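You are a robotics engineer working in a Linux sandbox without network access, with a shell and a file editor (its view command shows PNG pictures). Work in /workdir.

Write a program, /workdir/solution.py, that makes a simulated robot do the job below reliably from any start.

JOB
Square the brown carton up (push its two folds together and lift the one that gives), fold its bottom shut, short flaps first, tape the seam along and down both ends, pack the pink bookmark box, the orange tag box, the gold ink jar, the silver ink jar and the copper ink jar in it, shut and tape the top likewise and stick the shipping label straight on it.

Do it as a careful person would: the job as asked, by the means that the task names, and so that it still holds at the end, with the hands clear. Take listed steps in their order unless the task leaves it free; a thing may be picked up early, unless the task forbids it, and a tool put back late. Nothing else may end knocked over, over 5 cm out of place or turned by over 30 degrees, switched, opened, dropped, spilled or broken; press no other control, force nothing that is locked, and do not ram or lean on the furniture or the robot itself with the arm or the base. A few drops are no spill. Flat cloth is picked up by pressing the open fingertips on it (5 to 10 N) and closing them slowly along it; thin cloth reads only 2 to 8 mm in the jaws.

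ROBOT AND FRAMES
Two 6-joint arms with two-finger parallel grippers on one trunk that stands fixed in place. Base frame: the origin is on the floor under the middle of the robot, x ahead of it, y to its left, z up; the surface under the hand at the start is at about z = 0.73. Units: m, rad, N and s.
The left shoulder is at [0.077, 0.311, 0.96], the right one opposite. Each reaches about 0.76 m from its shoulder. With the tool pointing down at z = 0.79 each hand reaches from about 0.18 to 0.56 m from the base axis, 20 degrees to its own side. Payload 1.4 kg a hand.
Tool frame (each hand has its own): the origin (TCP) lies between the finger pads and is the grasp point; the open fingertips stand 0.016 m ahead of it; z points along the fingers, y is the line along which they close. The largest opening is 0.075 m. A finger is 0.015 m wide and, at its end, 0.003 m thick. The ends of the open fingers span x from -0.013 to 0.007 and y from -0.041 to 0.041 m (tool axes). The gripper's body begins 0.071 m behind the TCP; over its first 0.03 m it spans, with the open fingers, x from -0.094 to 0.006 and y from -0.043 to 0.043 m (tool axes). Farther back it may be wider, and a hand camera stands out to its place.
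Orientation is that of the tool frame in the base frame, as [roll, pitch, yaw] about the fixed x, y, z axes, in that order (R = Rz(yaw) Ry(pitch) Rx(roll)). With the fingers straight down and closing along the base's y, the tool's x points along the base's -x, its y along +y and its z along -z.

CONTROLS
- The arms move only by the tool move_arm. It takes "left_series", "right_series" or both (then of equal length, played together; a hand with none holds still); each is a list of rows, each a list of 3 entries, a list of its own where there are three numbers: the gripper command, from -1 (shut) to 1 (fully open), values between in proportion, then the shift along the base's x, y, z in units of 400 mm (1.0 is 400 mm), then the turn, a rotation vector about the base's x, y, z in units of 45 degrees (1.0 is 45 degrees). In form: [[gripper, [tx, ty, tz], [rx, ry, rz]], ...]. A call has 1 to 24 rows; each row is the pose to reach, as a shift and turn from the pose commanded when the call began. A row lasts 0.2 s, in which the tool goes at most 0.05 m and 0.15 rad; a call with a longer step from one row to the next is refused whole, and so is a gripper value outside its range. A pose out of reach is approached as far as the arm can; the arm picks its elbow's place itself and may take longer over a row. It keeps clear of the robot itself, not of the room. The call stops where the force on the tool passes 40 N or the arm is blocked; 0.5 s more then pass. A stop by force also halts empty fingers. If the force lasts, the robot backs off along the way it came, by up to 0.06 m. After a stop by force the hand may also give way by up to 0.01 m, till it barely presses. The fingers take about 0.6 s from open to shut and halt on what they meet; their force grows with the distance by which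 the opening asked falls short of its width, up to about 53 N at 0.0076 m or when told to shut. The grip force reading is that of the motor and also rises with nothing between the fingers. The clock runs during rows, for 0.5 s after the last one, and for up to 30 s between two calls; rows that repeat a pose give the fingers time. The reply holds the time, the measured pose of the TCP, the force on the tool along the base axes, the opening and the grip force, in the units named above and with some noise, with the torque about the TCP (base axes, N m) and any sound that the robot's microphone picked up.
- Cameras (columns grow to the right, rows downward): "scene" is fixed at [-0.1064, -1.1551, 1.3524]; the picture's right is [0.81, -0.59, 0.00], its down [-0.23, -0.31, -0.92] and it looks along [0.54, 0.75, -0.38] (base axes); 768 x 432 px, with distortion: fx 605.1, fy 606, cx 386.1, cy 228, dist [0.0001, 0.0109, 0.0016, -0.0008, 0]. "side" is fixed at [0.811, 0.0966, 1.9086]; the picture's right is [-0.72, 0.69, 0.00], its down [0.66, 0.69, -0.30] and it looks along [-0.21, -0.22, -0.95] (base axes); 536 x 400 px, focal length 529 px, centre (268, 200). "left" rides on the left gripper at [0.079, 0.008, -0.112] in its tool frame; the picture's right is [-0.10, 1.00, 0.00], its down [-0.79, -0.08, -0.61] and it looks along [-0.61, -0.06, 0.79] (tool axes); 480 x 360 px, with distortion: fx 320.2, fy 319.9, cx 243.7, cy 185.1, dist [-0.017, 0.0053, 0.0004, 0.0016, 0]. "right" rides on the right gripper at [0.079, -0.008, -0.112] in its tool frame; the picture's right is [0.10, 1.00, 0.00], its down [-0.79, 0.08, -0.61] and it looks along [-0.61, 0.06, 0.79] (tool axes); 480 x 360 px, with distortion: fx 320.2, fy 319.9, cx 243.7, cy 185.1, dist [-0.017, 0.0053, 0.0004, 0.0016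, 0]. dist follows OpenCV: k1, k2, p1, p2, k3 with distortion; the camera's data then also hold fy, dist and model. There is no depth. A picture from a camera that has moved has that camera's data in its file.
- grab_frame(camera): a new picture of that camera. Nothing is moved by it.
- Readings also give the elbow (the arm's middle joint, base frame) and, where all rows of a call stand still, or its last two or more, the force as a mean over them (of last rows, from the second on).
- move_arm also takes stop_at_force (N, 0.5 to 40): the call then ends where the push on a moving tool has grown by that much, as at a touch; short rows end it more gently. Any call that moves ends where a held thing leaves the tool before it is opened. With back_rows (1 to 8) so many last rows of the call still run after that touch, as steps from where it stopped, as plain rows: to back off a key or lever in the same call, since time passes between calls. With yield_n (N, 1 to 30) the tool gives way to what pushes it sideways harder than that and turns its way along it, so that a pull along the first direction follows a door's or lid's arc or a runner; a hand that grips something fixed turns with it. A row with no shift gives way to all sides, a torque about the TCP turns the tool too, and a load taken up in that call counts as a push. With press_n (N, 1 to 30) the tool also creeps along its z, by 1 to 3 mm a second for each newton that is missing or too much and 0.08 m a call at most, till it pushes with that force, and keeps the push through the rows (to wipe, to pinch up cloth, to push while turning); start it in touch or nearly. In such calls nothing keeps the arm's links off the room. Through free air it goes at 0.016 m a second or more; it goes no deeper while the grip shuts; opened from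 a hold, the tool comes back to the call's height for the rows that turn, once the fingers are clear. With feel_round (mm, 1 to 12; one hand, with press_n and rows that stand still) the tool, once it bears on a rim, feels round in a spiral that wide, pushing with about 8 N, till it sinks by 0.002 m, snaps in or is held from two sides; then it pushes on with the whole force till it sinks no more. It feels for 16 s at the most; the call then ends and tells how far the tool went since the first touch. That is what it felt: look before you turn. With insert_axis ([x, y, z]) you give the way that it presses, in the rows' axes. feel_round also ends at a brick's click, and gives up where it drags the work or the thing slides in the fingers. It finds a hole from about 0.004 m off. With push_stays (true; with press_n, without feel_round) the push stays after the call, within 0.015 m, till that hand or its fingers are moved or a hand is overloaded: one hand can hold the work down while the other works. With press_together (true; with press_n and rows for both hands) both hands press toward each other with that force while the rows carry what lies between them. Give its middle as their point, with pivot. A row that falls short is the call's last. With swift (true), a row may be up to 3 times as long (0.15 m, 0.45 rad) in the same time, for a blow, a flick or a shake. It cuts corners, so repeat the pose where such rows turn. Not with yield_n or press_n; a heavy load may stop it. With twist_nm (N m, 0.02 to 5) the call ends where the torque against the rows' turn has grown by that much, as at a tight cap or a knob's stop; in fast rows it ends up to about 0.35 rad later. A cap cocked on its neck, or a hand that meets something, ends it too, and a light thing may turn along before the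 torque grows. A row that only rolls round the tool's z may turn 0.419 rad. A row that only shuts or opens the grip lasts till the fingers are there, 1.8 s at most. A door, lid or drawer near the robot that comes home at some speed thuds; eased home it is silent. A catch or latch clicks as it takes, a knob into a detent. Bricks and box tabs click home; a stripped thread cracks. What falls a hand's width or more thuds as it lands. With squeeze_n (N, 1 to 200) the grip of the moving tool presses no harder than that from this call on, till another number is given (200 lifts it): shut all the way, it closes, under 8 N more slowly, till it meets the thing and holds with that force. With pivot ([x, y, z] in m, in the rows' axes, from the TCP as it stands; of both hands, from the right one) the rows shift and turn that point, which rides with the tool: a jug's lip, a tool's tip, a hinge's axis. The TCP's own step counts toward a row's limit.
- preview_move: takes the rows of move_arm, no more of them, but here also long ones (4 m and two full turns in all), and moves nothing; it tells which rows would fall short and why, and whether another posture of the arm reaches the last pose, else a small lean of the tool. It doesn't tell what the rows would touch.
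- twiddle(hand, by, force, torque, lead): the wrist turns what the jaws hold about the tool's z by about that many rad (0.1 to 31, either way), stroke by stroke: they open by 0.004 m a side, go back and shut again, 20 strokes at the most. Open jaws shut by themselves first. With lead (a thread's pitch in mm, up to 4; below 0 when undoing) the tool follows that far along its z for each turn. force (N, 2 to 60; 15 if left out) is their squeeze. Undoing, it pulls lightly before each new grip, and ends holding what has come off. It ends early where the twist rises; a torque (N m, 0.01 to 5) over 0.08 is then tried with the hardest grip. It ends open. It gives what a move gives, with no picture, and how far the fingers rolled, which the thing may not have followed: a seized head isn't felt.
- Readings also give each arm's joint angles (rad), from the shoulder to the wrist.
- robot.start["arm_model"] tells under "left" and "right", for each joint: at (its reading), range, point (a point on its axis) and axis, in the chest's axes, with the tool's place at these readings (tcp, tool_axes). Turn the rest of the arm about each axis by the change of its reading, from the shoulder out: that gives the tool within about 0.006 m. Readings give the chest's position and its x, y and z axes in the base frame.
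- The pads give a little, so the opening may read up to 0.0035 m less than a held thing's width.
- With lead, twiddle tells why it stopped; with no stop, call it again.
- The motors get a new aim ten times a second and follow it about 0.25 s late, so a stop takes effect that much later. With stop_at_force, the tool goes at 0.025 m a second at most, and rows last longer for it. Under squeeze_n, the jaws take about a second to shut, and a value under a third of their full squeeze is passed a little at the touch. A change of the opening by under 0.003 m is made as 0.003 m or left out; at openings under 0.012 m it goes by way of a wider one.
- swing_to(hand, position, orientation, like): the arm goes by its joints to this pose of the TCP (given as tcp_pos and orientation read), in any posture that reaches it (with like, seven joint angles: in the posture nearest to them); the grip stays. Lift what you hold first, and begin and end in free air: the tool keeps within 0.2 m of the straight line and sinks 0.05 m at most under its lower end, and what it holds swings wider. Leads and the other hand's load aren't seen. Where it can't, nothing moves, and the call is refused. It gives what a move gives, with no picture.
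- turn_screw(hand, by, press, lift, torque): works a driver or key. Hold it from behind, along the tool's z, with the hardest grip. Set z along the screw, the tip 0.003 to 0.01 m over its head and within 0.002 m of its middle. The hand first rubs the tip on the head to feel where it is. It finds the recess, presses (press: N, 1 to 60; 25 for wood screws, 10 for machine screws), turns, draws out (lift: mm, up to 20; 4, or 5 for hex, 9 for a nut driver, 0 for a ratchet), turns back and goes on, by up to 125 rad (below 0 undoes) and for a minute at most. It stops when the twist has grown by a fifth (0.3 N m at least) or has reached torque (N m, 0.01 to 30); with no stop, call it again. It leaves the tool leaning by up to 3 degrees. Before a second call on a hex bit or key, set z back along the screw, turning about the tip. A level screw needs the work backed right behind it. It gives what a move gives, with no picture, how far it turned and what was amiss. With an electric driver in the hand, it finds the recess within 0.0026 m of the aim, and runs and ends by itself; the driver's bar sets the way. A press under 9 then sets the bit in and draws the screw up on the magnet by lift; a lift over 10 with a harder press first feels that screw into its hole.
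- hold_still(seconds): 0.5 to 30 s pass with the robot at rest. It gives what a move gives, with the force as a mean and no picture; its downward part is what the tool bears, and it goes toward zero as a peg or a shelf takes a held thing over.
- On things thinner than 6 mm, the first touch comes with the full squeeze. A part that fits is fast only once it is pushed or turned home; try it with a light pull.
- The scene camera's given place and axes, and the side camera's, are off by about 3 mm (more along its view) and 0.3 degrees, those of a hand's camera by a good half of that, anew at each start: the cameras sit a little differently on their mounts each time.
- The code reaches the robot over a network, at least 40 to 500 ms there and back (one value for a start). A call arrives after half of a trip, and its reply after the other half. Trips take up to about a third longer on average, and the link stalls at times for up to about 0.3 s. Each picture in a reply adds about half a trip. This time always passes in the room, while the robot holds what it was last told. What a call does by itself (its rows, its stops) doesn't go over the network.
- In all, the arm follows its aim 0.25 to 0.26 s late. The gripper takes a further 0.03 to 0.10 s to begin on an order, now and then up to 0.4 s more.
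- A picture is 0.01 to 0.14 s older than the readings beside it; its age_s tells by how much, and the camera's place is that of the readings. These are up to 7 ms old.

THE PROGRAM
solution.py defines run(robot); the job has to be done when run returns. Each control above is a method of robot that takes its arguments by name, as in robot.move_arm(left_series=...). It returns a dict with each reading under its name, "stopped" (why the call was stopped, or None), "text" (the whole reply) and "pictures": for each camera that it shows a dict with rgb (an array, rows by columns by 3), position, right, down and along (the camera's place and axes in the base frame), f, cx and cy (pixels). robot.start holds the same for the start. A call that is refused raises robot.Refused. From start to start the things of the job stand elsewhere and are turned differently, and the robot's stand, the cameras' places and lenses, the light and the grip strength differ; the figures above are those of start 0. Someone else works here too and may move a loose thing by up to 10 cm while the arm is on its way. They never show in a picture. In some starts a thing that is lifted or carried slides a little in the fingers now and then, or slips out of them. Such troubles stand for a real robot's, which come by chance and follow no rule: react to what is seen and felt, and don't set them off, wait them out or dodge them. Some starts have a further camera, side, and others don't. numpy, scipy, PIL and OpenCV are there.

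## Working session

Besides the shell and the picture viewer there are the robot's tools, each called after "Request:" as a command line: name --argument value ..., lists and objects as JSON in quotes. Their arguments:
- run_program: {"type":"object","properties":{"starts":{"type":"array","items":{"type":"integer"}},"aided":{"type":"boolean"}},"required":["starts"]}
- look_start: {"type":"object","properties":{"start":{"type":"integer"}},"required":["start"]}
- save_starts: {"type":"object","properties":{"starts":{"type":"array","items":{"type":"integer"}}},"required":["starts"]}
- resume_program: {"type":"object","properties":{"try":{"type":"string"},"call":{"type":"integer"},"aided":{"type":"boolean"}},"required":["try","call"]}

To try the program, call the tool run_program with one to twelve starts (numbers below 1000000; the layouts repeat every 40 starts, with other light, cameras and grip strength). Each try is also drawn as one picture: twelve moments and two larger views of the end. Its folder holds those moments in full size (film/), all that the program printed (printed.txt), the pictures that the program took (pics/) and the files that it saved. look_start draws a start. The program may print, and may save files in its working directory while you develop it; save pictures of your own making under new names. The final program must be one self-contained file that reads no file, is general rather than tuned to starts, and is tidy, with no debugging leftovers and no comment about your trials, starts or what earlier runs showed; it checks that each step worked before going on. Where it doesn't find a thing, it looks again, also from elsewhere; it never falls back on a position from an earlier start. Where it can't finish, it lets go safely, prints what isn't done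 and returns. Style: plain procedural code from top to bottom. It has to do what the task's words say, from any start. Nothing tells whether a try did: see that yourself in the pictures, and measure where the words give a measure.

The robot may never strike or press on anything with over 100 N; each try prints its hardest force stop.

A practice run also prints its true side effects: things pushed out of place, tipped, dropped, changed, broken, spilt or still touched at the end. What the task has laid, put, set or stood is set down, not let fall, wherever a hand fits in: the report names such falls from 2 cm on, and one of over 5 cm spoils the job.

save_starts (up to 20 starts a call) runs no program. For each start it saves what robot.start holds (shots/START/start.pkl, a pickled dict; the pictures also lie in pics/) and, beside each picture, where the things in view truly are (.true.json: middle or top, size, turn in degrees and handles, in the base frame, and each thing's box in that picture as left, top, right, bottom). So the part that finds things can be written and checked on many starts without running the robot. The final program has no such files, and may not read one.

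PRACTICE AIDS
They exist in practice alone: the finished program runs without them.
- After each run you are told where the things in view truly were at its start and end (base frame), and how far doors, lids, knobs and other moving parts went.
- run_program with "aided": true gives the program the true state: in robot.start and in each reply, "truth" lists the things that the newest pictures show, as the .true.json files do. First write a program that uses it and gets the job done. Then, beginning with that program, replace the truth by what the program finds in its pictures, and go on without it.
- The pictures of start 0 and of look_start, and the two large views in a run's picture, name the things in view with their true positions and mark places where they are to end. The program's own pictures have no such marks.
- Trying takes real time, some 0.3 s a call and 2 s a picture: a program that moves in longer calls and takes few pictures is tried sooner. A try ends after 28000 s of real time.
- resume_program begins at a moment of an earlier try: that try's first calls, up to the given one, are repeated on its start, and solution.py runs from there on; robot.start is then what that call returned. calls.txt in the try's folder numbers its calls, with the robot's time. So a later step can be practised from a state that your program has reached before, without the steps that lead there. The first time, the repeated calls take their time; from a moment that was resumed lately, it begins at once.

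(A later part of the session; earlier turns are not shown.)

```bash
cd /workdir && cat src/gun.py src/turn.py
```

```text
# ---------------------------------------------------------------- the tape gun

ROLLER, ROLLER_RADIUS = vec(0.104, -0.051, 0), 0.012
GUN_BALLS = np.array([[0, 0, 0, 0.056], [0.104, -0.051, 0.013, 0.014], [0.104, -0.051, -0.013, 0.014], [0.08, -0.035, 0, 0.024]]
                     + [[x, -0.025, 0, 0.018] for x in (-0.125, -0.15, -0.175)])


def lying_gun(x):
    """The gun's frame: the roll's middle, x along the handle to the nose, z along the roll's axis."""
    return placed(x, TABLE + 0.029)


def gun_hold(side, slant, tilt=0):
    """The tool's pose on the handle, in the gun's frame; its camera is toward the nose where side is 1."""
    return tip_at(vec(-0.08, -0.025, 0) - 0.016 * rot(EX, tilt) @ EZ, rot(EX, tilt) @ rot(EY, -slant) @ frame(-EZ, side * EX))


def gun_at(roller, toward, lean):
    """The gun in use: its handle leans from upright by lean, toward the end where the tape is torn off."""
    G = rot(cross(toward, EZ), lean) @ np.stack([-EZ, toward, cross(toward, EZ)], 1)
    return roller - G @ ROLLER, G


def beyond(outer, inner):
    """The frame in which inner is the pose that outer is in the base frame."""
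    R = outer[1] @ inner[1].T
    return outer[0] - R @ inner[0], R


def grasp_gun(side, slant, tilt=0):
    """Takes the gun by its handle and lifts it a little, unless it has been moved. Taken with a tilt, it comes to lie square in the fingers."""
    open_to('right', 0.05)
    travel('right', shifted(within(lying_gun(S['at']['gun']), gun_hold(side, slant, tilt)), 0.055 * EZ))
    settle('right', tries=1)
    if not recheck('gun', 'right'):
        return False
    start = within(lying_gun(S['at']['gun']), gun_hold(side, slant, tilt))
    go('right', shifted(start, 0.015 * EZ), step=0.02)
    go('right', start, step=0.005)
    settle('right', tries=1)
    must(0.015 < grip('right', 0, rows=5, squeeze_n=200) < 0.028 + abs(tilt) / 4000, 'the fingers missed the tape gun')
    S['hold'], S['taken']['right'] = beyond((np.zeros(3), np.eye(3)), gun_hold(side, slant)), ('gun', start)
    S['held']['right'] = np.c_[S['hold'][0] + GUN_BALLS[:, :3] @ S['hold'][1].T, GUN_BALLS[:, 3]]
    S['load']['right'] = np.r_[S['hold'][0] + S['hold'][1] @ vec(-0.01, -0.015, 0), 4.5]
    S['things'].pop('gun')
    must(go('right', shifted(start, (0.04 + abs(tilt) / 1000) * EZ), step=0.015), 'the tape gun slipped from the fingers')
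    return True


def drop_gun(x):
    """Lays the gun down at a place and turn."""
    end = beyond(lying_gun(x), S['hold'])
    travel('right', shifted(end, 0.04 * EZ))
    go('right', shifted(end, 0.012 * EZ), step=0.02)
    S['load']['right'] = np.zeros(4)
    go('right', end, step=0.004)
    grip('right', 0.05)
    let_off('right')
    go('right', shifted(end, 0.055 * EZ))
    note('gun', x)


def shift_gun(x):
    """Brings the gun to a place and turn, unless it lies about there; where no one hold will do for the whole turn, in stages."""
    if 'gun' not in S['things']:
        seek('gun', [picture(name) for name in S['fixed']])
    for _ in range(6):
        now, boxes, ways = S['at']['gun'], obstacles('gun')[1:], []
        turn = wrap(x[2] - now[2])
        if np.linalg.norm((now - x)[:2]) < 0.02 and abs(turn) < 8:
            return
        for extra, rest in [(0, 0)] + [(15 + abs(rest) / 10, rest) for rest in range(-120, 121, 20) if 0 < abs(rest) < abs(turn) - 10]:
            there = lying_gun(x - rest * EZ)
            if not rest or (gaps(there[0] + GUN_BALLS[:, :3] @ there[1].T, boxes) - GUN_BALLS[:, 3]).min() > 0.02:
                for hold in [(side, slant, tilt) for side in (-1, 1) for slant in (-30, -15, 0, 12, 22, 32, 45) for tilt in range(-30, 31, 10)]:
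                    ends = within(lying_gun(now), gun_hold(*hold)), within(there, gun_hold(*hold[:2]))
                    ways.append((extra + abs(hold[1] - 22) / 30 + abs(hold[2]) / 3, [shifted(end, rise * EZ) + (hold, rest) for end in ends for rise in (0.005, 0.055)]))
        way, cost = easiest('right', ways, boxes, 0.05)
        log('shift gun', 'cost %.1f' % cost, way[0][2:])
        if cost > 80:
            del S['things']['gun']
            raise Trouble('the tape gun is out of reach')
        if grasp_gun(*way[0][2]):
            drop_gun(x - way[0][3] * EZ)
            recheck('gun', 'right')
    raise Trouble('the tape gun does not come to lie where it should')


def gun_rest():
    """Where the gun lies between its uses, so that it can be taken the right way round for taping."""
    places = [vec(max(0.45 - nearer, S['edge'] + 0.08), min(-0.56 + nearer, bench()[0][1] - 0.31), 45) for nearer in np.arange(0, 0.07, 0.01)]
    return max(places, key=lambda x: min(room('right', *shifted(within(lying_gun(x), gun_hold(1, 22)), 0.055 * EZ)), 0.2))


def roller_to(place, lean, force, **kw):
    along = seam(S['carton'], 0)[1]
    if not go('right', beyond(gun_at(place, along, lean), S['hold']) + (force,), **kw):
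        raise Trouble('the tape gun was stopped')
    return tip('right') - place


def roll_face(start, ahead, into, stations):
    """Rolls along a face of the carton through stations of distance, lean and force. Gives the start anew, on the face as it was felt."""
    for gone, lean, force in stations:
        sunk = roller_to(start + gone * ahead, lean, force * into, step=0.012) @ into
        log('     off %.0f' % (1000 * gone), (1000 * (tip('right') - start - gone * ahead) @ shaft(S['carton'])[0]).round(0))
        must(sunk < 0.025, 'the tape gun has left the carton')
        start = start + np.sign(sunk) * np.clip(abs(sunk) - 0.003, 0, 0.008) * into
    return start


def round_edge(edge, ahead, into, lean, force, fall, clear):
    """Creeps on till the roller sinks round an edge by fall, or is clear of it, and gives the start on the next face.
    Close to the edge it presses only with this force, since the soft arm leaps round it and a long leap tears the tape."""
    for gone in np.arange(-0.018, 0.036, 0.0045):
        close = (tip('right') - edge) @ ahead > -0.015
        sunk = roller_to(edge + gone * ahead, lean, (force if close else 4.5) * into, step=0.012) @ into
        past = (tip('right') - edge) @ ahead
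        log('     edge %.0f past %.0f sunk %.0f' % (1000 * gone, 1000 * past, 1000 * sunk), close)
        if sunk > fall or past > clear:
            return edge + past * ahead + ROLLER_RADIUS * into
    raise Trouble('the tape gun did not come round the carton\'s edge')


def tape(end):
    """One stroke: up the far wall, along the seam and down the near wall, where the tape is torn off."""
    must(grasp_gun(1, 22) or grasp_gun(1, 22), 'the tape gun keeps moving')
    middle, along = seam(S['carton'], end)
    S['point']['right'] = S['hold'][0] + S['hold'][1] @ ROLLER
    across = cross(EZ, along)
    start = middle + (LONG / 2 + CARD + ROLLER_RADIUS) * along + 0.004 * across - 0.055 * EZ
    travel('right', beyond(gun_at(start + 0.045 * along + 0.06 * EZ, along, 0), S['hold']))
    roller_to(start + 0.03 * along - 0.006 * EZ, -10, 0 * EZ, step=0.02)
    settle('right', tries=1)
    roller_to(start + 0.01 * along - 0.004 * EZ, -10, 0 * EZ, step=0.008, rest=0)
    start = roll_face(start, EZ, -along, [(0.004, -10, 5), (0.019, -10, 5)])
    S['heard'] = ''
    start = roll_face(start, EZ, -along, [(0.031, -10, 5)])
    start = round_edge(start + 0.055 * EZ, EZ, -along, -9, 2.2, 0.015, 0.015)
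    start = roll_face(start + 0.003 * across, -along, -EZ, [(0.007, -3, 5), (0.016, 0, 8), (0.035, 8, 8), (0.07, 10, 8), (0.113, 12, 8)])
    lift_off('left', 0.03 * EZ - 0.01 * along)
    stroke = [beyond(gun_at(middle - s * along + z * EZ, along, lean), S['hold']) for s, z, lean in ((0, 0.012, 12), (0.06, 0.012, 32), (0.12, 0.012, 50), (0.13, -0.06, 54))]
    bear('left', [middle + s * along + 0.058 * across for s in (-0.045, -0.03, -0.015)], 16, [joints('right', *pose) for pose in stroke])
    mark('steady')
    start = roll_face(start, -along, -EZ, [(0.143, 23, 8), (0.173, 35, 8), (0.198, 45, 7)])
    start = round_edge(start - (LONG + 0.005) * along, -along, -EZ, 47, 4, 0.007, 1)
    torn = 'snap' in S['heard']
    for depth, lean in ((0.009, 50), (0.015, 53), (0.025, 54), (0.037, 54), (0.05, 54)):
        miss = roller_to(start - depth * EZ, lean, 5 * along, step=0.012)
        log('     near', depth, (1000 * miss @ shaft(S['carton'])[0]).round(0), 'F', (S['last']['right_wrist_force'] @ shaft(S['carton'])[0]).round(0))
    start = start - depth * EZ
    roller_to(start - 0.004 * along, 54, 0 * EZ, rest=0)
    go('right', shifted(goal('right'), 0.015 * EZ - 0.046 * along), step=0.008)
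    go('right', shifted(goal('right'), 0.09 * EZ))
    lift_off('left')
    S['point']['right'] = TIP
    log('heard', S['heard'].replace('None', ''))
    park('left')
    drop_gun(gun_rest())
    must(not torn, 'the tape tore')


def tape_shows(view, at, along, across):
    """Whether a strip as wide as the tape stands out by its hue near a place on the carton; None where the view does not show that place."""
    points = at + np.arange(-24, 25)[:, None] * 0.002 * across + vec(-0.004, 0, 0.004)[:, None, None] * along
    hue = np.where(in_sight(view, points[1], []), sample(view['hues'], pixels(view, points)[0]).mean(0) @ vec(1.3, 0.7), np.nan)
    rises = np.array([[np.mean(hue[m + side * np.arange(5, 10)] - hue[m + side * np.arange(14, 19)]) for side in (-1, 1)] for m in range(18, 31)])
    return max(rises.min(1).max(), (-rises).min(1).max()) > 0.09 if np.isfinite(rises).all() else None


def check_tape(end):
    """Looks at the seam and at both ends of the carton, each with the nearer hand."""
    (middle, along), views = seam(S['carton'], end), [picture('scene')]
    across = cross(EZ, along)
    for hand, out in (('right', along), ('left', -along)):
        S['grip'][hand] = -1
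        aim_camera(hand, middle + LONG / 2 * out - 0.02 * EZ, -out - 0.8 * EZ, 0.27)
        views.append(picture(hand))
        park(hand)
        wall = [tape_shows(views[-1], middle + (LONG / 2 + CARD) * out - depth * EZ, EZ, across) for depth in (0.018, 0.032)]
        log('  tape wall', hand, wall)
        must(False not in wall, 'the tape does not run down both ends')
    top = [tape_shows(view, middle + s * along, along, across) for view in views for s in np.linspace(-0.09, 0.09, 7)]
    log('  tape top', top)
    must(top.count(True) >= top.count(False), 'the tape does not cover the seam')


def seal(end):
    """Folds the end that is up shut and tapes it."""
    flaps = range(4 * end, 4 * end + 4)
    if S['carton']['flaps'][flaps].max() >= 25:
        view_carton(flaps)
    shift_gun(gun_rest())
    stand(end, 1.2)
    fold_flaps(end)
    mark('shut')
    tape(end)
    view_carton()
    check_tape(end)


# ---------------------------------------------------------------- turning the carton over

def lay_down():
    """Clasps the standing carton between the two hands' fingertips and lifts it, so that it swings onto its far wall."""
    c, (place, yaw) = S['carton'], bench()
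    place, yaw, along = place - 0.03 * EY, yaw - 9, seam(c, 0)[1]
    spot = c['axes'].T @ (0.042 * cross(along, EZ) - 0.022 * EZ)
    turn = wrap(yaw - bearing(along), 180)
    start, end = c['middle'] + c['axes'] @ spot, place + rot(EZ, turn) @ rot(along, -90) @ c['axes'] @ spot
    states = []
    for tipped, share, lift in ((0, 0, 0), (25, 0, 0), (50, 0, 0.006), (105, 0.5, 0.03), (105, 1, 0.03), (90, 1, 0)):
        s = on_table(moved(c, rot(EZ, turn * share) @ rot(along, -tipped)))
        states.append((moved(s, by=(start + (end - start) * share - s['middle'] - s['axes'] @ spot) * vec(1, 1, 0) + lift * EZ), rot(EZ, turn * share) @ along))
    ways, sides = {}, {'left': 1, 'right': -1}
    for hand, side in sides.items():
        S['grip'][hand] = -1
        stages = [touches(s['middle'] + s['axes'] @ spot - side * (LONG / 2 + CARD) * line, side * line, boxes=obstacles('carton'), soft=plates(s), force=6 * line)
                  for s, line in states]
        for i in (0, -1):
            stages[i]['off'] = -0.03 * side * states[i][1]
        ways[hand], cost = plan(hand, stages)
        log('clasp', hand, 'cost %.1f' % cost)
        must(ways[hand], 'the %s hand cannot clasp the carton' % hand)

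    def at(i, gap=0.0, force=0):
        return {h: [shifted(ways[h][i], -gap * side * states[i][1]) + (force * side * states[i][1],)] for h, side in sides.items()}

    for hand, way in at(0, 0.025).items():
        travel(hand, way[0][:2])
    settle(*HANDS, tries=1)
    must(see_carton() < 0.012, 'the carton was moved')
    S['maybe'] = [states[i][0] for i in (0, 3, 5)]
    move(**at(0, 0.002), step=0.01, rest=0)
    for i in range(len(states)):
        move(**at(i, 0, 9), step=0.01, turn=0.08, rest=8 if i == 2 else 1)
    move(**at(-1))
    move(**at(-1, 0.03), step=0.015)
    note_carton(states[-1][0])


def swinging(c, axis, angle, place, yaw):
    """States of a carton that is lifted, tipped about a level axis, turned by yaw and set down at a place."""
    def state(share, lift):
        s = on_table(moved(c, rot(EZ, yaw * share ** 1.5) @ rot(axis, angle * min(1, 1.15 * share))))
        return moved(s, by=(place - c['middle']) * vec(1, 1, 0) * share + lift * EZ)

    count = int(max(abs(angle), abs(yaw)) / 20) + 2
    return [c] + [state(i / count, 0.018) for i in range(count + 1)] + [state(1, 0)]


def flap_holds(hand, states, flaps):
    """The easiest way to take the carton through its states by one of these flaps: cost and tool poses, the first and last off the flap."""
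    best, c, boxes = (np.inf, None), states[0], obstacles('carton')
    for k in flaps:
        at, reach, normal = flap_frame(c, k)
        spots = [at + reach * (FLAP - 0.018) + hinge(c, k)[1] * side for side in (-0.025, 0, 0.025)]
        p, R = [np.concatenate(part) for part in zip(*[pinches(spot, normal, 0)['poses'] for spot in spots])]
        off = p + 0.05 * reach - 0.02 * R[..., 2]
        cost = sum(pose_costs(hand, at, R, boxes + plates(c), None, 0.035) for at in (p, off)) + 100 * (R[..., 2] @ reach > -0.3)
        p, off, R, cost = p[cost < 20], off[cost < 20], R[cost < 20], cost[cost < 20]
        way = [(s['middle'] + (at - c['middle']) @ c['axes'] @ s['axes'].T, s['axes'] @ c['axes'].T @ R)
               for s, at in [(c, off)] + [(s, p) for s in states] + [(states[-1], off)]]
        if len(cost):
            cost = cost + np.max([pose_costs(hand, p, R, boxes) for p, R in way], 0)
            i = cost.argmin()
            best = min(best, (cost[i], [(p[i], R[i]) for p, R in way]), key=lambda b: b[0])
    return best


def take_round(choices, flaps):
    """Takes the carton by a flap through the easiest of several (extra cost, list of states)."""
    (cost, way), extra, states = min(((flap_holds('right', states, flaps), extra, states) for extra, states in choices), key=lambda b: b[0][0] + b[1])
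    log('round', 'cost %.1f' % cost, [i for i, s in enumerate(choices) if s[1] is states])
    must(cost < 60, 'no flap of the carton is within reach')
    open_to('right', 0.035)
    travel('right', way[0])
    settle('right', tries=1)
    go('right', way[1], step=0.008)
    must(grip('right', 0, rows=4, squeeze_n=15) > 0.001, 'the fingers missed the flap')
    S['maybe'] = states[::3]
    must(go('right', *way[2:-2], step=0.02, turn=0.1) and width('right') > 0.001, 'the carton slipped from the fingers')
    go('right', shifted(way[-2], -0.003 * EZ), step=0.006)
    grip('right', 0.035, squeeze_n=200)
    go('right', way[-1], step=0.02)
    note_carton(states[-1])


def stand(end, leeway=1.0):
    """Brings the carton to stand at its working place with this end up."""
    (place, yaw), flaps = bench(), range(4 * end, 4 * end + 4)
    for k in range(7):
        view_carton()
        c = S['carton']
        out, turn = hinge(c, 4 * end)[3], wrap(yaw - bearing(c['axes'][:, 0]), 180)
        if out[2] < -0.5:
            lay_down()
        elif out[2] < 0.5 and c['opened'] < 76:
            square_up()
        elif out[2] < 0.5:
            choices = [(0, swinging(c, cross(out, EZ), 90, place, spin)) for spin in range(-150, -80, 10)]
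            take_round(choices + [(12 + 8 * k, swinging(c, EX, 0, place - 0.03 * EY, wrap(yaw - 100 - bearing(out))))], flaps)
        elif max(abs(turn) / 5, np.linalg.norm((c['middle'] - place)[:2]) / 0.015) < leeway + 0.15 * max(k - 2, 0):
            return
        elif S['packed'] or c['flaps'][flaps].max() > 25:
            slide(vec(*place[:2], bearing(c['axes'][:, 0]) + turn), [(0, (LONG / 2 + CARD) * EX, 0), (3, (WIDE / 2 + CARD) * EY, 0)], c['middle'][2] + 0.015, 6.5)
        else:
            take_round([(0, swinging(c, EX, 0, place, turn))], flaps)
    raise Trouble('the carton does not come to stand where it should')
```

```bash
cd /workdir && cat src/pack.py src/survey.py
```

```text
# ---------------------------------------------------------------- packing

SIZES = {'pink': vec(0.16, 0.056, 0.024), 'orange': vec(0.11, 0.055, 0.032),
         'gold': vec(0.039, 0.039, 0.04), 'silver': vec(0.039, 0.039, 0.04), 'copper': vec(0.039, 0.039, 0.04)}
JARS = ('gold', 'silver', 'copper')
# Where each thing goes: along the seam, across it and above the floor. The near end stays free for its flap to be creased.
BERTHS = {'pink': vec(0.02, 0.039, 0), 'orange': vec(0.05, -0.026, 0),
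          'gold': vec(0.076, 0.033, 0.024), 'silver': vec(0.025, 0.033, 0.024), 'copper': vec(0.066, -0.026, 0.032)}
FLOOR = TABLE + 2 * CARD


def item_holds(name, leans, rolls=(0,), offsets=(0,)):
    """Tool poses on a thing, in its own frame; the hand leans toward its camera, which is on the thing's -x side."""
    depth = SIZES[name][2] / 2 - (0.016 if name == 'pink' else 0.019)
    holds = [tip_at(vec(offset, 0, depth + 0.02 * abs(np.sin(np.radians(roll)))), rot(EX, roll) @ rot(EY, -lean) @ frame(-EZ, -EX))
             for lean in leans for roll in rolls for offset in offsets]
    return np.array([h[0] for h in holds]), np.array([h[1] for h in holds])


def spins(name):
    """The turns about the upright that leave a thing as it is."""
    return np.array([rot(EZ, a) for a in range(0, 360, 15 if name in JARS else 180)])


def lift_costs(hand, name, place, axes, holds):
    """For each hold and each spin, the tool's pose on a thing that stands at a place, and what speaks against it."""
    A = axes @ spins(name)
    p, R = place + np.einsum('sij,hj->hsi', A, holds[0]), A[None] @ holds[1][:, None]
    flat, opening = (p.reshape(-1, 3), R.reshape(-1, 3, 3)), min(SIZES[name][1] + 0.022, 0.075)
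    off = 0.06 * EZ + 0.008 * unit((place - shoulder(hand)) * vec(1, 1, 0))
    cost = sum(pose_costs(hand, flat[0] + by, flat[1], obstacles(name)[1:], None, opening) for by in (0.003 * EZ, off))
    cost = cost + 300 * np.maximum(TABLE + 0.035 - (flat[0] + flat[1] @ vec(0.079, 0, -0.115))[:, 2], 0)
    return p, R, cost.reshape(p.shape[:2])


def shaft(c):
    """The open carton's walls and flaps as thick blocks, with the axes along and across its seam."""
    along = seam(c, 1)[1]
    A, high = np.stack([along, cross(EZ, along), EZ], 1), (TALL + FLAP) / 2
    middle = c['middle'] * vec(1, 1, 0) + (TABLE + high) * EZ
    return A, [box(middle + side * (half + 0.1) * A[:, i], A, np.r_[np.roll([0.1, 0.3], i), high]) for i, half in enumerate((LONG / 2, WIDE / 2)) for side in (-1, 1)]


def berth_ways(name, holds):
    """For each hold, the easiest way out of the carton from the thing's berth: its cost and the tool's poses."""
    c = S['carton']
    A, walls = shaft(c)
    size, best = SIZES[name], [(np.inf, None)] * len(holds[0])
    foot = c['middle'] * vec(1, 1, 0) + FLOOR * EZ + A @ BERTHS[name]
    shape, packed = hand_shape('right', size[1] + 0.004)[16:], [S['things'][n][0] for n in SIZES if n != name and n in S['things']]
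    rises = np.linspace(0, FLOOR + TALL + FLAP + 0.008 - foot[2], 12)
    for roll, yaw in [(roll * np.sign(BERTHS[name][1]), yaw) for roll in (5, 10, 15, 20, 25) for yaw in ((-8, 0, 8) if name in JARS else (0,))]:
        B = A @ rot(EX, roll) @ rot(EZ, yaw)
        middle = foot + (np.abs(B[2]) @ size / 2) * EZ - np.sin(np.radians(roll)) * size[2] / 2 * A[:, 1]
        for slant, lean in ((0, 0), (0.3, 0), (0, 12)):
            turn = np.array([rot(cross(foot - shoulder('right'), EZ), np.interp(rise, [0.075, 0.18], [0, lean])) @ B for rise in rises])
            R = turn[:, None] @ holds[1]
            p = middle + holds[0] @ turn.swapaxes(1, 2) + rises[:, None, None] * (EZ * (1 - slant) + slant * R[0, :, :, 2] / R[0, :, 2:, 2])
            q = joints('right', p, R)
            middles, radii, _ = arm_balls('right', q, shape)
            clear = (np.minimum(gaps(middles, walls + obstacles('carton', *SIZES)), gaps(middles, packed + walls[:1]) + 0.012) - radii).min((0, 2))
            cost = (np.maximum(0.016 - clear, 0) / 0.004) ** 2 + (np.maximum(0.2 - slack(q).min(0), 0) / 0.1) ** 2 + (roll / 25) ** 2 + lean / 50
            cost[slack(q).min(0) < 0.04] = np.inf
            best = [min(old, (cost[i], list(zip(p[:, i], R[:, i]))), key=lambda b: b[0]) for i, old in enumerate(best)]
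    return best


def packing_holds(name):
    return item_holds(name, range(-6, 49, 3)) if name in JARS else item_holds(name, range(0, 41, 4), offsets=(-0.015, 0, 0.015))


def surface(place, axes, size):
    """The height of what a thing would stand on there, or None if it is not all on the table or all in the tray."""
    feet = place + np.array([[x, y, 0] for x in (-0.5, 0, 0.5) for y in (-0.5, 0.5)]) * size @ axes.T
    middle, tray, half = S['things']['tray'][0]
    inside = (half[:2] - np.abs((feet - middle) @ tray)[:, :2]).min(1)
    if inside.min() > 0.016:
        return TABLE + 0.004
    if inside.max() < -0.01 and feet[:, 0].min() > S['edge'] + 0.008:
        return TABLE


def relay_plan(hand, name, goodness):
    """Where a hand had best put a thing for the right one to pack it: cost, the tool's poses at both places, and the thing's new place and turn."""
    place, axes, half = S['things'][name][0]
    if name in JARS:
        holds = item_holds(name, range(0, 55, 9))
    else:
        holds = item_holds(name, range(-30, 51, 10), (-14, -7, 0, 7, 14) if name == 'orange' else (-6, 0, 6), (0,) if name == 'orange' else (-0.025, 0, 0.025))
    p, R, take = lift_costs(hand, name, place, axes, holds)
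    take += (4 * (holds[1][:, 2, 1] / 0.24) ** 2 + 30 * np.abs((holds[0] + holds[1] @ TIP)[:, 0]))[:, None]
    if take.min() > 40:
        return np.inf, hand, None, None, None
    others, spots = [b for n, boxes in S['things'].items() if n not in (name, 'tray') for b in boxes], []
    for x in np.arange(0.27, 0.56, 0.02):
        for y in np.arange(-0.12, 0.16, 0.02):
            for yaw in (0,) if name in JARS else range(-30, 91, 15):
                A = rot(EZ, yaw)
                z = surface(vec(x, y, 0), A, 2 * half)
                if z and gaps(vec(x, y, z + half[2]) + np.linspace(-1, 1, 5)[:, None] * (half[0] - half[1]) * A[:, 0], others).min() > half[1] + 0.018:
                    reach = [np.linalg.norm((vec(x, y, 0) - shoulder(h))[:2]) for h in HANDS]
                    spots.append((max((reach[0] - 0.03) * (hand == 'left'), reach[1], 0.4) + 0.0003 * abs(yaw - 20), vec(x, y, z + half[2]), A))
    best, spots = (np.inf, hand, None, None, None), sorted(spots, key=lambda s: s[0])
    for _, spot, A in spots[:60:5 if name in JARS else 2]:
        p2, R2, put = lift_costs(hand, name, spot, A, holds)
        i = (take.min(1) + put.min(1)).argmin()
        cost = take[i].min() + put[i].min() + (lift_costs('right', name, spot, A, packing_holds(name))[2].min(1) + goodness).min()
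        if cost < best[0]:
            best = cost, hand, (p[i, take[i].argmin()], R[i, take[i].argmin()]), (p2[i, put[i].argmin()], R2[i, put[i].argmin()]), vec(*spot[:2], bearing(A[:, 0]))
    return best


def pick(hand, name, at):
    """Takes a thing up with the tool at this pose."""
    open_to(hand, min(SIZES[name][1] + 0.022, 0.075))
    travel(hand, shifted(at, 0.05 * EZ))
    settle(hand, tries=2)
    off = recheck(name, hand)
    must(off, 'the %s was moved' % TITLES[name])
    at, (place, axes, half) = within(off, at), S['things'][name][0]
    go(hand, shifted(at, 0.022 * EZ), step=0.015, rest=0)
    go(hand, at, step=0.006)
    settle(hand, tries=1)
    must(abs(grip(hand, 0, rows=5, squeeze_n=25) - SIZES[name][1] + 0.001) < 0.005, 'the fingers missed the %s' % TITLES[name])
    del S['things'][name]
    line = place + np.linspace(-1, 1, 5)[:, None] * (half[0] - half[1]) * axes[:, 0]
    S['held'][hand] = np.c_[(line - at[0]) @ at[1], np.full(5, half[2])]
    S['load'][hand], S['taken'][hand] = vec(0, 0, 0.016, 0.8), (name, at)
    must(withdraw(hand, 0.06 * EZ, 0.015), 'the %s slipped from the fingers' % TITLES[name])


def release(hand, name, at, opening):
    S['load'][hand] = np.zeros(4)
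    go(hand, shifted(at, -0.002 * EZ), step=0.004)
    must(np.linalg.norm(pose(hand)[0] - at[0]) < 0.02, 'the %s does not go down' % TITLES[name])
    must(width(hand) > SIZES[name][1] - 0.01, 'the %s slipped from the fingers' % TITLES[name])
    grip(hand, SIZES[name][1] + opening)
    let_off(hand)


def pack(name):
    """Puts a thing into the carton with the right hand; where that cannot take it well, it is brought nearer first."""
    if name not in S['things']:
        seek(name, [picture(camera) for camera in S['fixed']])
    view_carton()
    holds = packing_holds(name)
    ways = berth_ways(name, holds)
    goodness = np.array([w[0] for w in ways])
    p, R, cost = lift_costs('right', name, *S['things'][name][0][:2], holds)
    if (cost.min(1) + goodness).min() > goodness.min() + 1.5:
        total, hand, take, put, spot = min((relay_plan(hand, name, goodness) for hand in HANDS), key=lambda relay: relay[0])
        log('relay', hand[0] + name, 'cost %.1f' % (total - goodness.min()), spot)
        if total < (cost.min(1) + goodness).min() + 2:
            park('right')
            pick(hand, name, take)
            travel(hand, shifted(put, 0.05 * EZ))
            go(hand, shifted(put, 0.012 * EZ), step=0.015)
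            settle(hand, tries=1)
            release(hand, name, put, 0.02)
            withdraw(hand, 0.052 * EZ, 0.02)
            note(name, spot)
            park('left')
            p, R, cost = lift_costs('right', name, *S['things'][name][0][:2], holds)
    i, j = np.unravel_index((cost + goodness[:, None]).argmin(), cost.shape)
    way = ways[i][1]
    log('pack', name, 'cost %.1f %.1f' % (cost[i, j], goodness[i]))
    if cost[i, j] + goodness[i] > 60:
        del S['things'][name]
        raise Trouble('the %s is out of reach' % TITLES[name])
    pick('right', name, (p[i, j], R[i, j]))
    travel('right', way[-1])
    if see_carton() > 0.012:
        view_carton()
        way = berth_ways(name, (holds[0][i:i + 1], holds[1][i:i + 1]))[0][1]
        must(way, 'the carton was moved')
        travel('right', way[-1])
    settle('right', tries=2)
    for stretch in way[-2:8:-1], way[8:5:-1], way[5:2:-1], way[2:0:-1]:
        must(go('right', *stretch, step=0.013) and lag('right') < 0.02, 'the %s does not go into the carton' % TITLES[name])
        settle('right', tries=int(stretch[0] is way[8]))
    release('right', name, way[0], 0.009)
    go('right', *way[1:], step=0.012)
    S['packed'].append(name)
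    A = shaft(S['carton'])[0]
    note(name, vec(*(S['carton']['middle'] + A @ BERTHS[name])[:2], bearing(A[:, 0])), FLOOR - TABLE + BERTHS[name][2])
    t = truth().get(NAMES[name])
    log('packed', name, t and ((1000 * (t['centre'] - S['carton']['middle']) @ A).round(0), t['centre'][2], t['tilt'], wrap(t['yaw'] - bearing(A[:, 0]), 180)))


# ---------------------------------------------------------------- calibration

FAULT_SPREAD = vec(0.02, 0.035, 0.035, 0.07, 0.07, 0.1, 0.018, 0.014, 0.004, 0.012, 0.012)


def vantage_points(hand, parts, count):
    """Joint angles, as different as can be, from which a hand's camera sees the flat carton."""
    at, axes = camera_mount(hand)
    sight, outline = unit(axes @ vec(0, -0.17, 1)), np.vstack(vertices(parts))
    R = np.concatenate([tool_axes()] * 3)
    p = outline.mean(0) - np.repeat([0.3, 0.36, 0.43], len(tool_axes()))[:, None] * (R @ sight) - R @ at
    local = ((outline - p[:, None]) @ R - at) @ axes
    shown = ((np.abs(local[..., 0]) < 0.72 * local[..., 2]) & (np.abs(local[..., 1] + 0.12 * local[..., 2]) < 0.42 * local[..., 2])).mean(1)
    good = (pose_costs(hand, p, R, obstacles(), S['want'][OTHER[hand]], 0) < 1.0) & (p[:, 2] > TABLE + 0.15) & ((R @ sight)[:, 2] < -0.55) & (shown > 0.75)
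    q = joints(hand, p[good], R[good])
    if len(q) < count:
        raise Trouble('the %s camera cannot be brought over the carton' % hand)
    chosen = [q[((R @ sight)[good, 2] - shown[good]).argmin()]]
    while len(chosen) < count:
        chosen.append(q[np.min([np.linalg.norm((q - c) * vec(2, 1.5, 1.5, 1.2, 1.2, 0.6), axis=1) for c in chosen], 0).argmax()])
    for i in range(1, count):
        chosen[i:] = sorted(chosen[i:], key=lambda c: np.abs(c - chosen[i - 1]).max())
    return chosen


def sight_carton(view, x, wide):
    """Corrects a view's pose by the flat carton; the pose may be off by wide degrees. Gives the share of the outline found, the pose and what is known of it."""
    p, R = view['pose']
    grid = np.linspace(-wide, wide, 15)
    spins = np.array([from_rotvec(R @ np.radians([a, b, c])) for a in grid for b in grid for c in grid[1::2]])
    scores = cover(view, flat_parts(x, 'warm'), lambda points: p + (points - p) @ spins, 0.012)
    view = dict(view, pose=(p, spins[np.argmax(scores)] @ R))
    balance(view, flat_parts(x))
    if view['name'] not in S['cast']:
        return 0, view['pose'], None
    parts, slop = flat_parts(x), (0.02, 0.06) if view['name'] in HANDS else (0.008, 0.005)
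    _, found, change, information = refine(lambda _: parts, vec(), vec(), [view], [], [slop], (0.02, 0.012, 0.007, 0.004, 0.003, 0.002), 0.005)
    return found, nudged(view['pose'], change), information[:6, :6]


def fit_fault(hand, views):
    """The arm's faults that explain best where its camera was found to be."""
    def misses(fault):
        poses = [within(true_pose(hand, view['q'], fault), view['mount']) for view in views]
        return np.concatenate([view['weight'] @ np.r_[p - view['pose'][0], rotvec(R @ view['pose'][1].T)] for view, (p, R) in zip(views, poses)] + [fault / FAULT_SPREAD])

    S['fault'][hand] = least_squares(misses, S['fault'][hand], x_scale=FAULT_SPREAD, loss='soft_l1', f_scale=2).x


def calibrate(hand, x):
    """Looks at the flat carton from several postures and learns how the arm's readings differ from where its hand is.
    Gives the carton's place and turn, with its two ends told apart."""
    views, S['grip'][hand], S['fault'][hand] = [], -1, np.zeros(11)
    for q in vantage_points(hand, flat_parts(x), 8):
        travel(hand, true_pose(hand, q), roughly=True)
        view = picture(hand)
        ways = [x] if views else [x, x + vec(0, 0, 180)]
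        (found, view['pose'], information), way = max(((sight_carton(view, way, 11 if len(views) < 3 else 5), way) for way in ways), key=lambda r: r[0][0])
        log('sight', hand, round(found, 2), way)
        if found > 0.6:
            x = way
            view['weight'] = np.linalg.inv(np.linalg.cholesky(4 * np.linalg.inv(information) + np.diag(np.repeat([0.001, 0.003], 3) ** 2)))
            views.append(view)
            fit_fault(hand, views)
    log('   fault', np.round(S['fault'][hand] * np.r_[[57.3] * 6, [1000] * 3, 57.3, 57.3], 1))
    if len(views) < 5:
        raise Trouble('the %s camera does not see the flat carton well' % hand)
    return x


def find_flat(views):
    """The flat carton's place and turn, and the share of its outline that the views show."""
    step, yaws, _ = SEARCH['flat']
    x = search(lambda x: flat_parts(x, 'warm'), views, [], vec(0.48, -0.2), (0.25, 0.35), step, yaws)[0]
    for view in views:
        balance(view, flat_parts(x))
    return max((refine(flat_parts, x + vec(0, 0, a), vec(0.02, 0.02, 5), views, [], slops(views), (0.015, 0.008, 0.004, 0.003))[:2] for a in (0, 180)), key=lambda fit: fit[1])


def fit_flat(views):
    """The carton as it would lie flat about where it was, and the share of its outline that the views show there."""
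    c = S['carton']
    x, best = vec(*c['middle'][:2], bearing(c['axes'][:, 0])), (c, 0)
    for start in [x] + search(lambda x: flat_parts(x, 'warm'), views, [], x, (0.15, 0.15), 0.012, x[2] + np.arange(-48, 49, 8)):
        x, found = refine(flat_parts, start, vec(0.02, 0.02, 5), views, known('carton'), slops(views), (0.015, 0.008, 0.004, 0.003))[:2]
        log('  flat', x, round(found, 2), error('flat', x))
        best = max(best, (flat_carton(x), found), key=lambda fit: fit[1])
        if found > 0.72:
            break
    return best


def table_edge(views):
    """Where the table's front edge runs: the line across the base's x, before the tray, at which the views' brightness steps most."""
    xs, ys = corners(S['things']['tray'])[:, 0].min() + np.arange(-0.09, -0.012, 0.002), np.arange(-0.65, 0.35, 0.02)
    points, scores = np.stack(np.broadcast_arrays(xs[:, None], ys, TABLE), -1), 0
    for view in views:
        before, behind = [sample(view['look'], pixels(view, points + side * EX)[0]) for side in (-0.004, 0.004)]
        shown = in_sight(view, points.reshape(-1, 3), known()).reshape(points.shape[:2])
        step = cv2.blur((behind - before) / (behind + before + 1)[..., :1] * shown[..., None], (7, 1))
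        scores += np.minimum(np.linalg.norm(step, axis=-1), 0.2).sum(1)
    log('edge', xs[scores.argmax()], xs[-1], (scores / scores.max() * 9).astype(int)[::3])
    return xs[scores.argmax()]


def fence():
    """Keeps the arms off the back of the table and off what lies left of the tray, where other people's things stand."""
    side = corners(S['things']['tray'])[:, 1].max()
    S['things']['beyond'] = [box([S['edge'] + 0.72, 0, TABLE], np.eye(3), [0.25, 1, 0.3]), box([0.7, side + 0.34, TABLE], np.eye(3), [0.5, 0.3, 0.11])]


def survey():
    """Calibrates the arms and cameras on the flat carton and finds the things of the job."""
    S['things'], S['nudge'], S['cast'] = {'beyond': [box([0.7, 0, TABLE], np.eye(3), [0.5, 1, 0.11])]}, {}, {}
    for hand in HANDS:
        park(hand)
    fixed = [picture(name) for name in S['fixed']]
    x, found = find_flat(fixed)
    if found < SEARCH['flat'][2]:
        x, found = find_flat([look_down(vec(0.45, -0.2, 0))])
    log('flat', x, found, error('flat', x))
    if found < SEARCH['flat'][2]:
        raise Trouble('the flat carton is not to be found')
    S['things']['beyond'].append(box([x[0] + 0.55, 0, 0.9], np.eye(3), [0.25, 1, 0.2]))
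    views = []
    for hand, spots in (('right', [(0.05, -0.33)]), ('left', [(-0.04, 0.34), (0.14, 0.3)])):
        x = calibrate(hand, x)
        views += [look_down(vec(x[0] + ahead, x[1] + aside, 0), hand=hand) for ahead, aside in spots]
    for view in fixed:
        _, (p, R), _ = sight_carton(view, x, 1)
        S['nudge'][view['name']] = np.r_[p - view['pose'][0], rotvec(R @ view['pose'][1].T)]
    views += [picture(name) for name in S['fixed']]
    note_carton(flat_carton(x))
    c, found = fit_flat(views[3:])
    must(found > 0.66 and np.linalg.norm((c['middle'] - x)[:2]) < 0.008, 'the flat carton was moved')
    note_carton(c)
    for name in ('gun', 'label', 'tray') + tuple(SIZES)[:3] + ('copper', 'silver'):
        seek(name, views)
    S['edge'], S['home'] = table_edge(views), S['at']['gun']
    fence()
```

```bash
cd /workdir && grep -n "STEP\|MARK\|TROUBLE" runs/110_start297/log.txt | head -40; grep -n "STEP\|MARK\|TROUBLE" runs/110_start298/log.txt | tail -22; ls runs/110_start297
```

```text
1:STEP finding the things None 0.0
91:MARK finding the things 50
92:STEP squaring the carton up 50 133.2
193:MARK squaring the carton up 104
194:STEP standing it on its top 104 230.8
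234:MARK standing it on its top 134
235:STEP shutting and taping the bottom 134 306.1
298:MARK creased 186
339:TROUBLE 222 the flap does not fold
350:STEP shutting and taping the bottom 230 477.2
423:MARK creased 276
431:TROUBLE 281 the fingers missed the flap
441:STEP shutting and taping the bottom 288 599.5
510:MARK creased 330
517:TROUBLE 334 the fingers missed the flap
527:STEP shutting and taping the bottom 341 705.1
559:MARK creased 365
566:TROUBLE 369 the fingers missed the flap
576:STEP shutting and taping the bottom 376 773.9
652:MARK creased 423
660:TROUBLE 428 the fingers missed the flap
670:STEP shutting and taping the bottom 435 895.2
743:MARK creased 481
750:TROUBLE 485 the fingers missed the flap
721:STEP packing the silver ink jar 480 1032.5
774:MARK packing the silver ink jar 522
775:STEP packing the copper ink jar 522 1118.8
807:MARK packing the copper ink jar 548
808:STEP shutting and taping the top 548 1170.8
889:MARK creased 602
933:MARK first 641
975:MARK shut 675
1037:MARK steady 710
1109:MARK shutting and taping the top 748
1110:STEP taking the label 748 1555.8
1132:TROUBLE 762 the fingers missed the label
1141:STEP taking the label 768 1599.4
1236:TROUBLE 804 the shipping label is not to be found
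1245:STEP taking the label 810 1724.2
1344:TROUBLE 849 the shipping label is not to be found
1353:STEP taking the label 855 1862.7
1453:TROUBLE 895 the shipping label is not to be found
1462:STEP taking the label 901 2000.8
1564:TROUBLE 942 the shipping label is not to be found
1573:STEP taking the label 948 2142.0
1675:TROUBLE 989 the shipping label is not to be found
calls.txt
film
film.png
log.txt
pics
printed.txt
rec.pkl
solution.py
```

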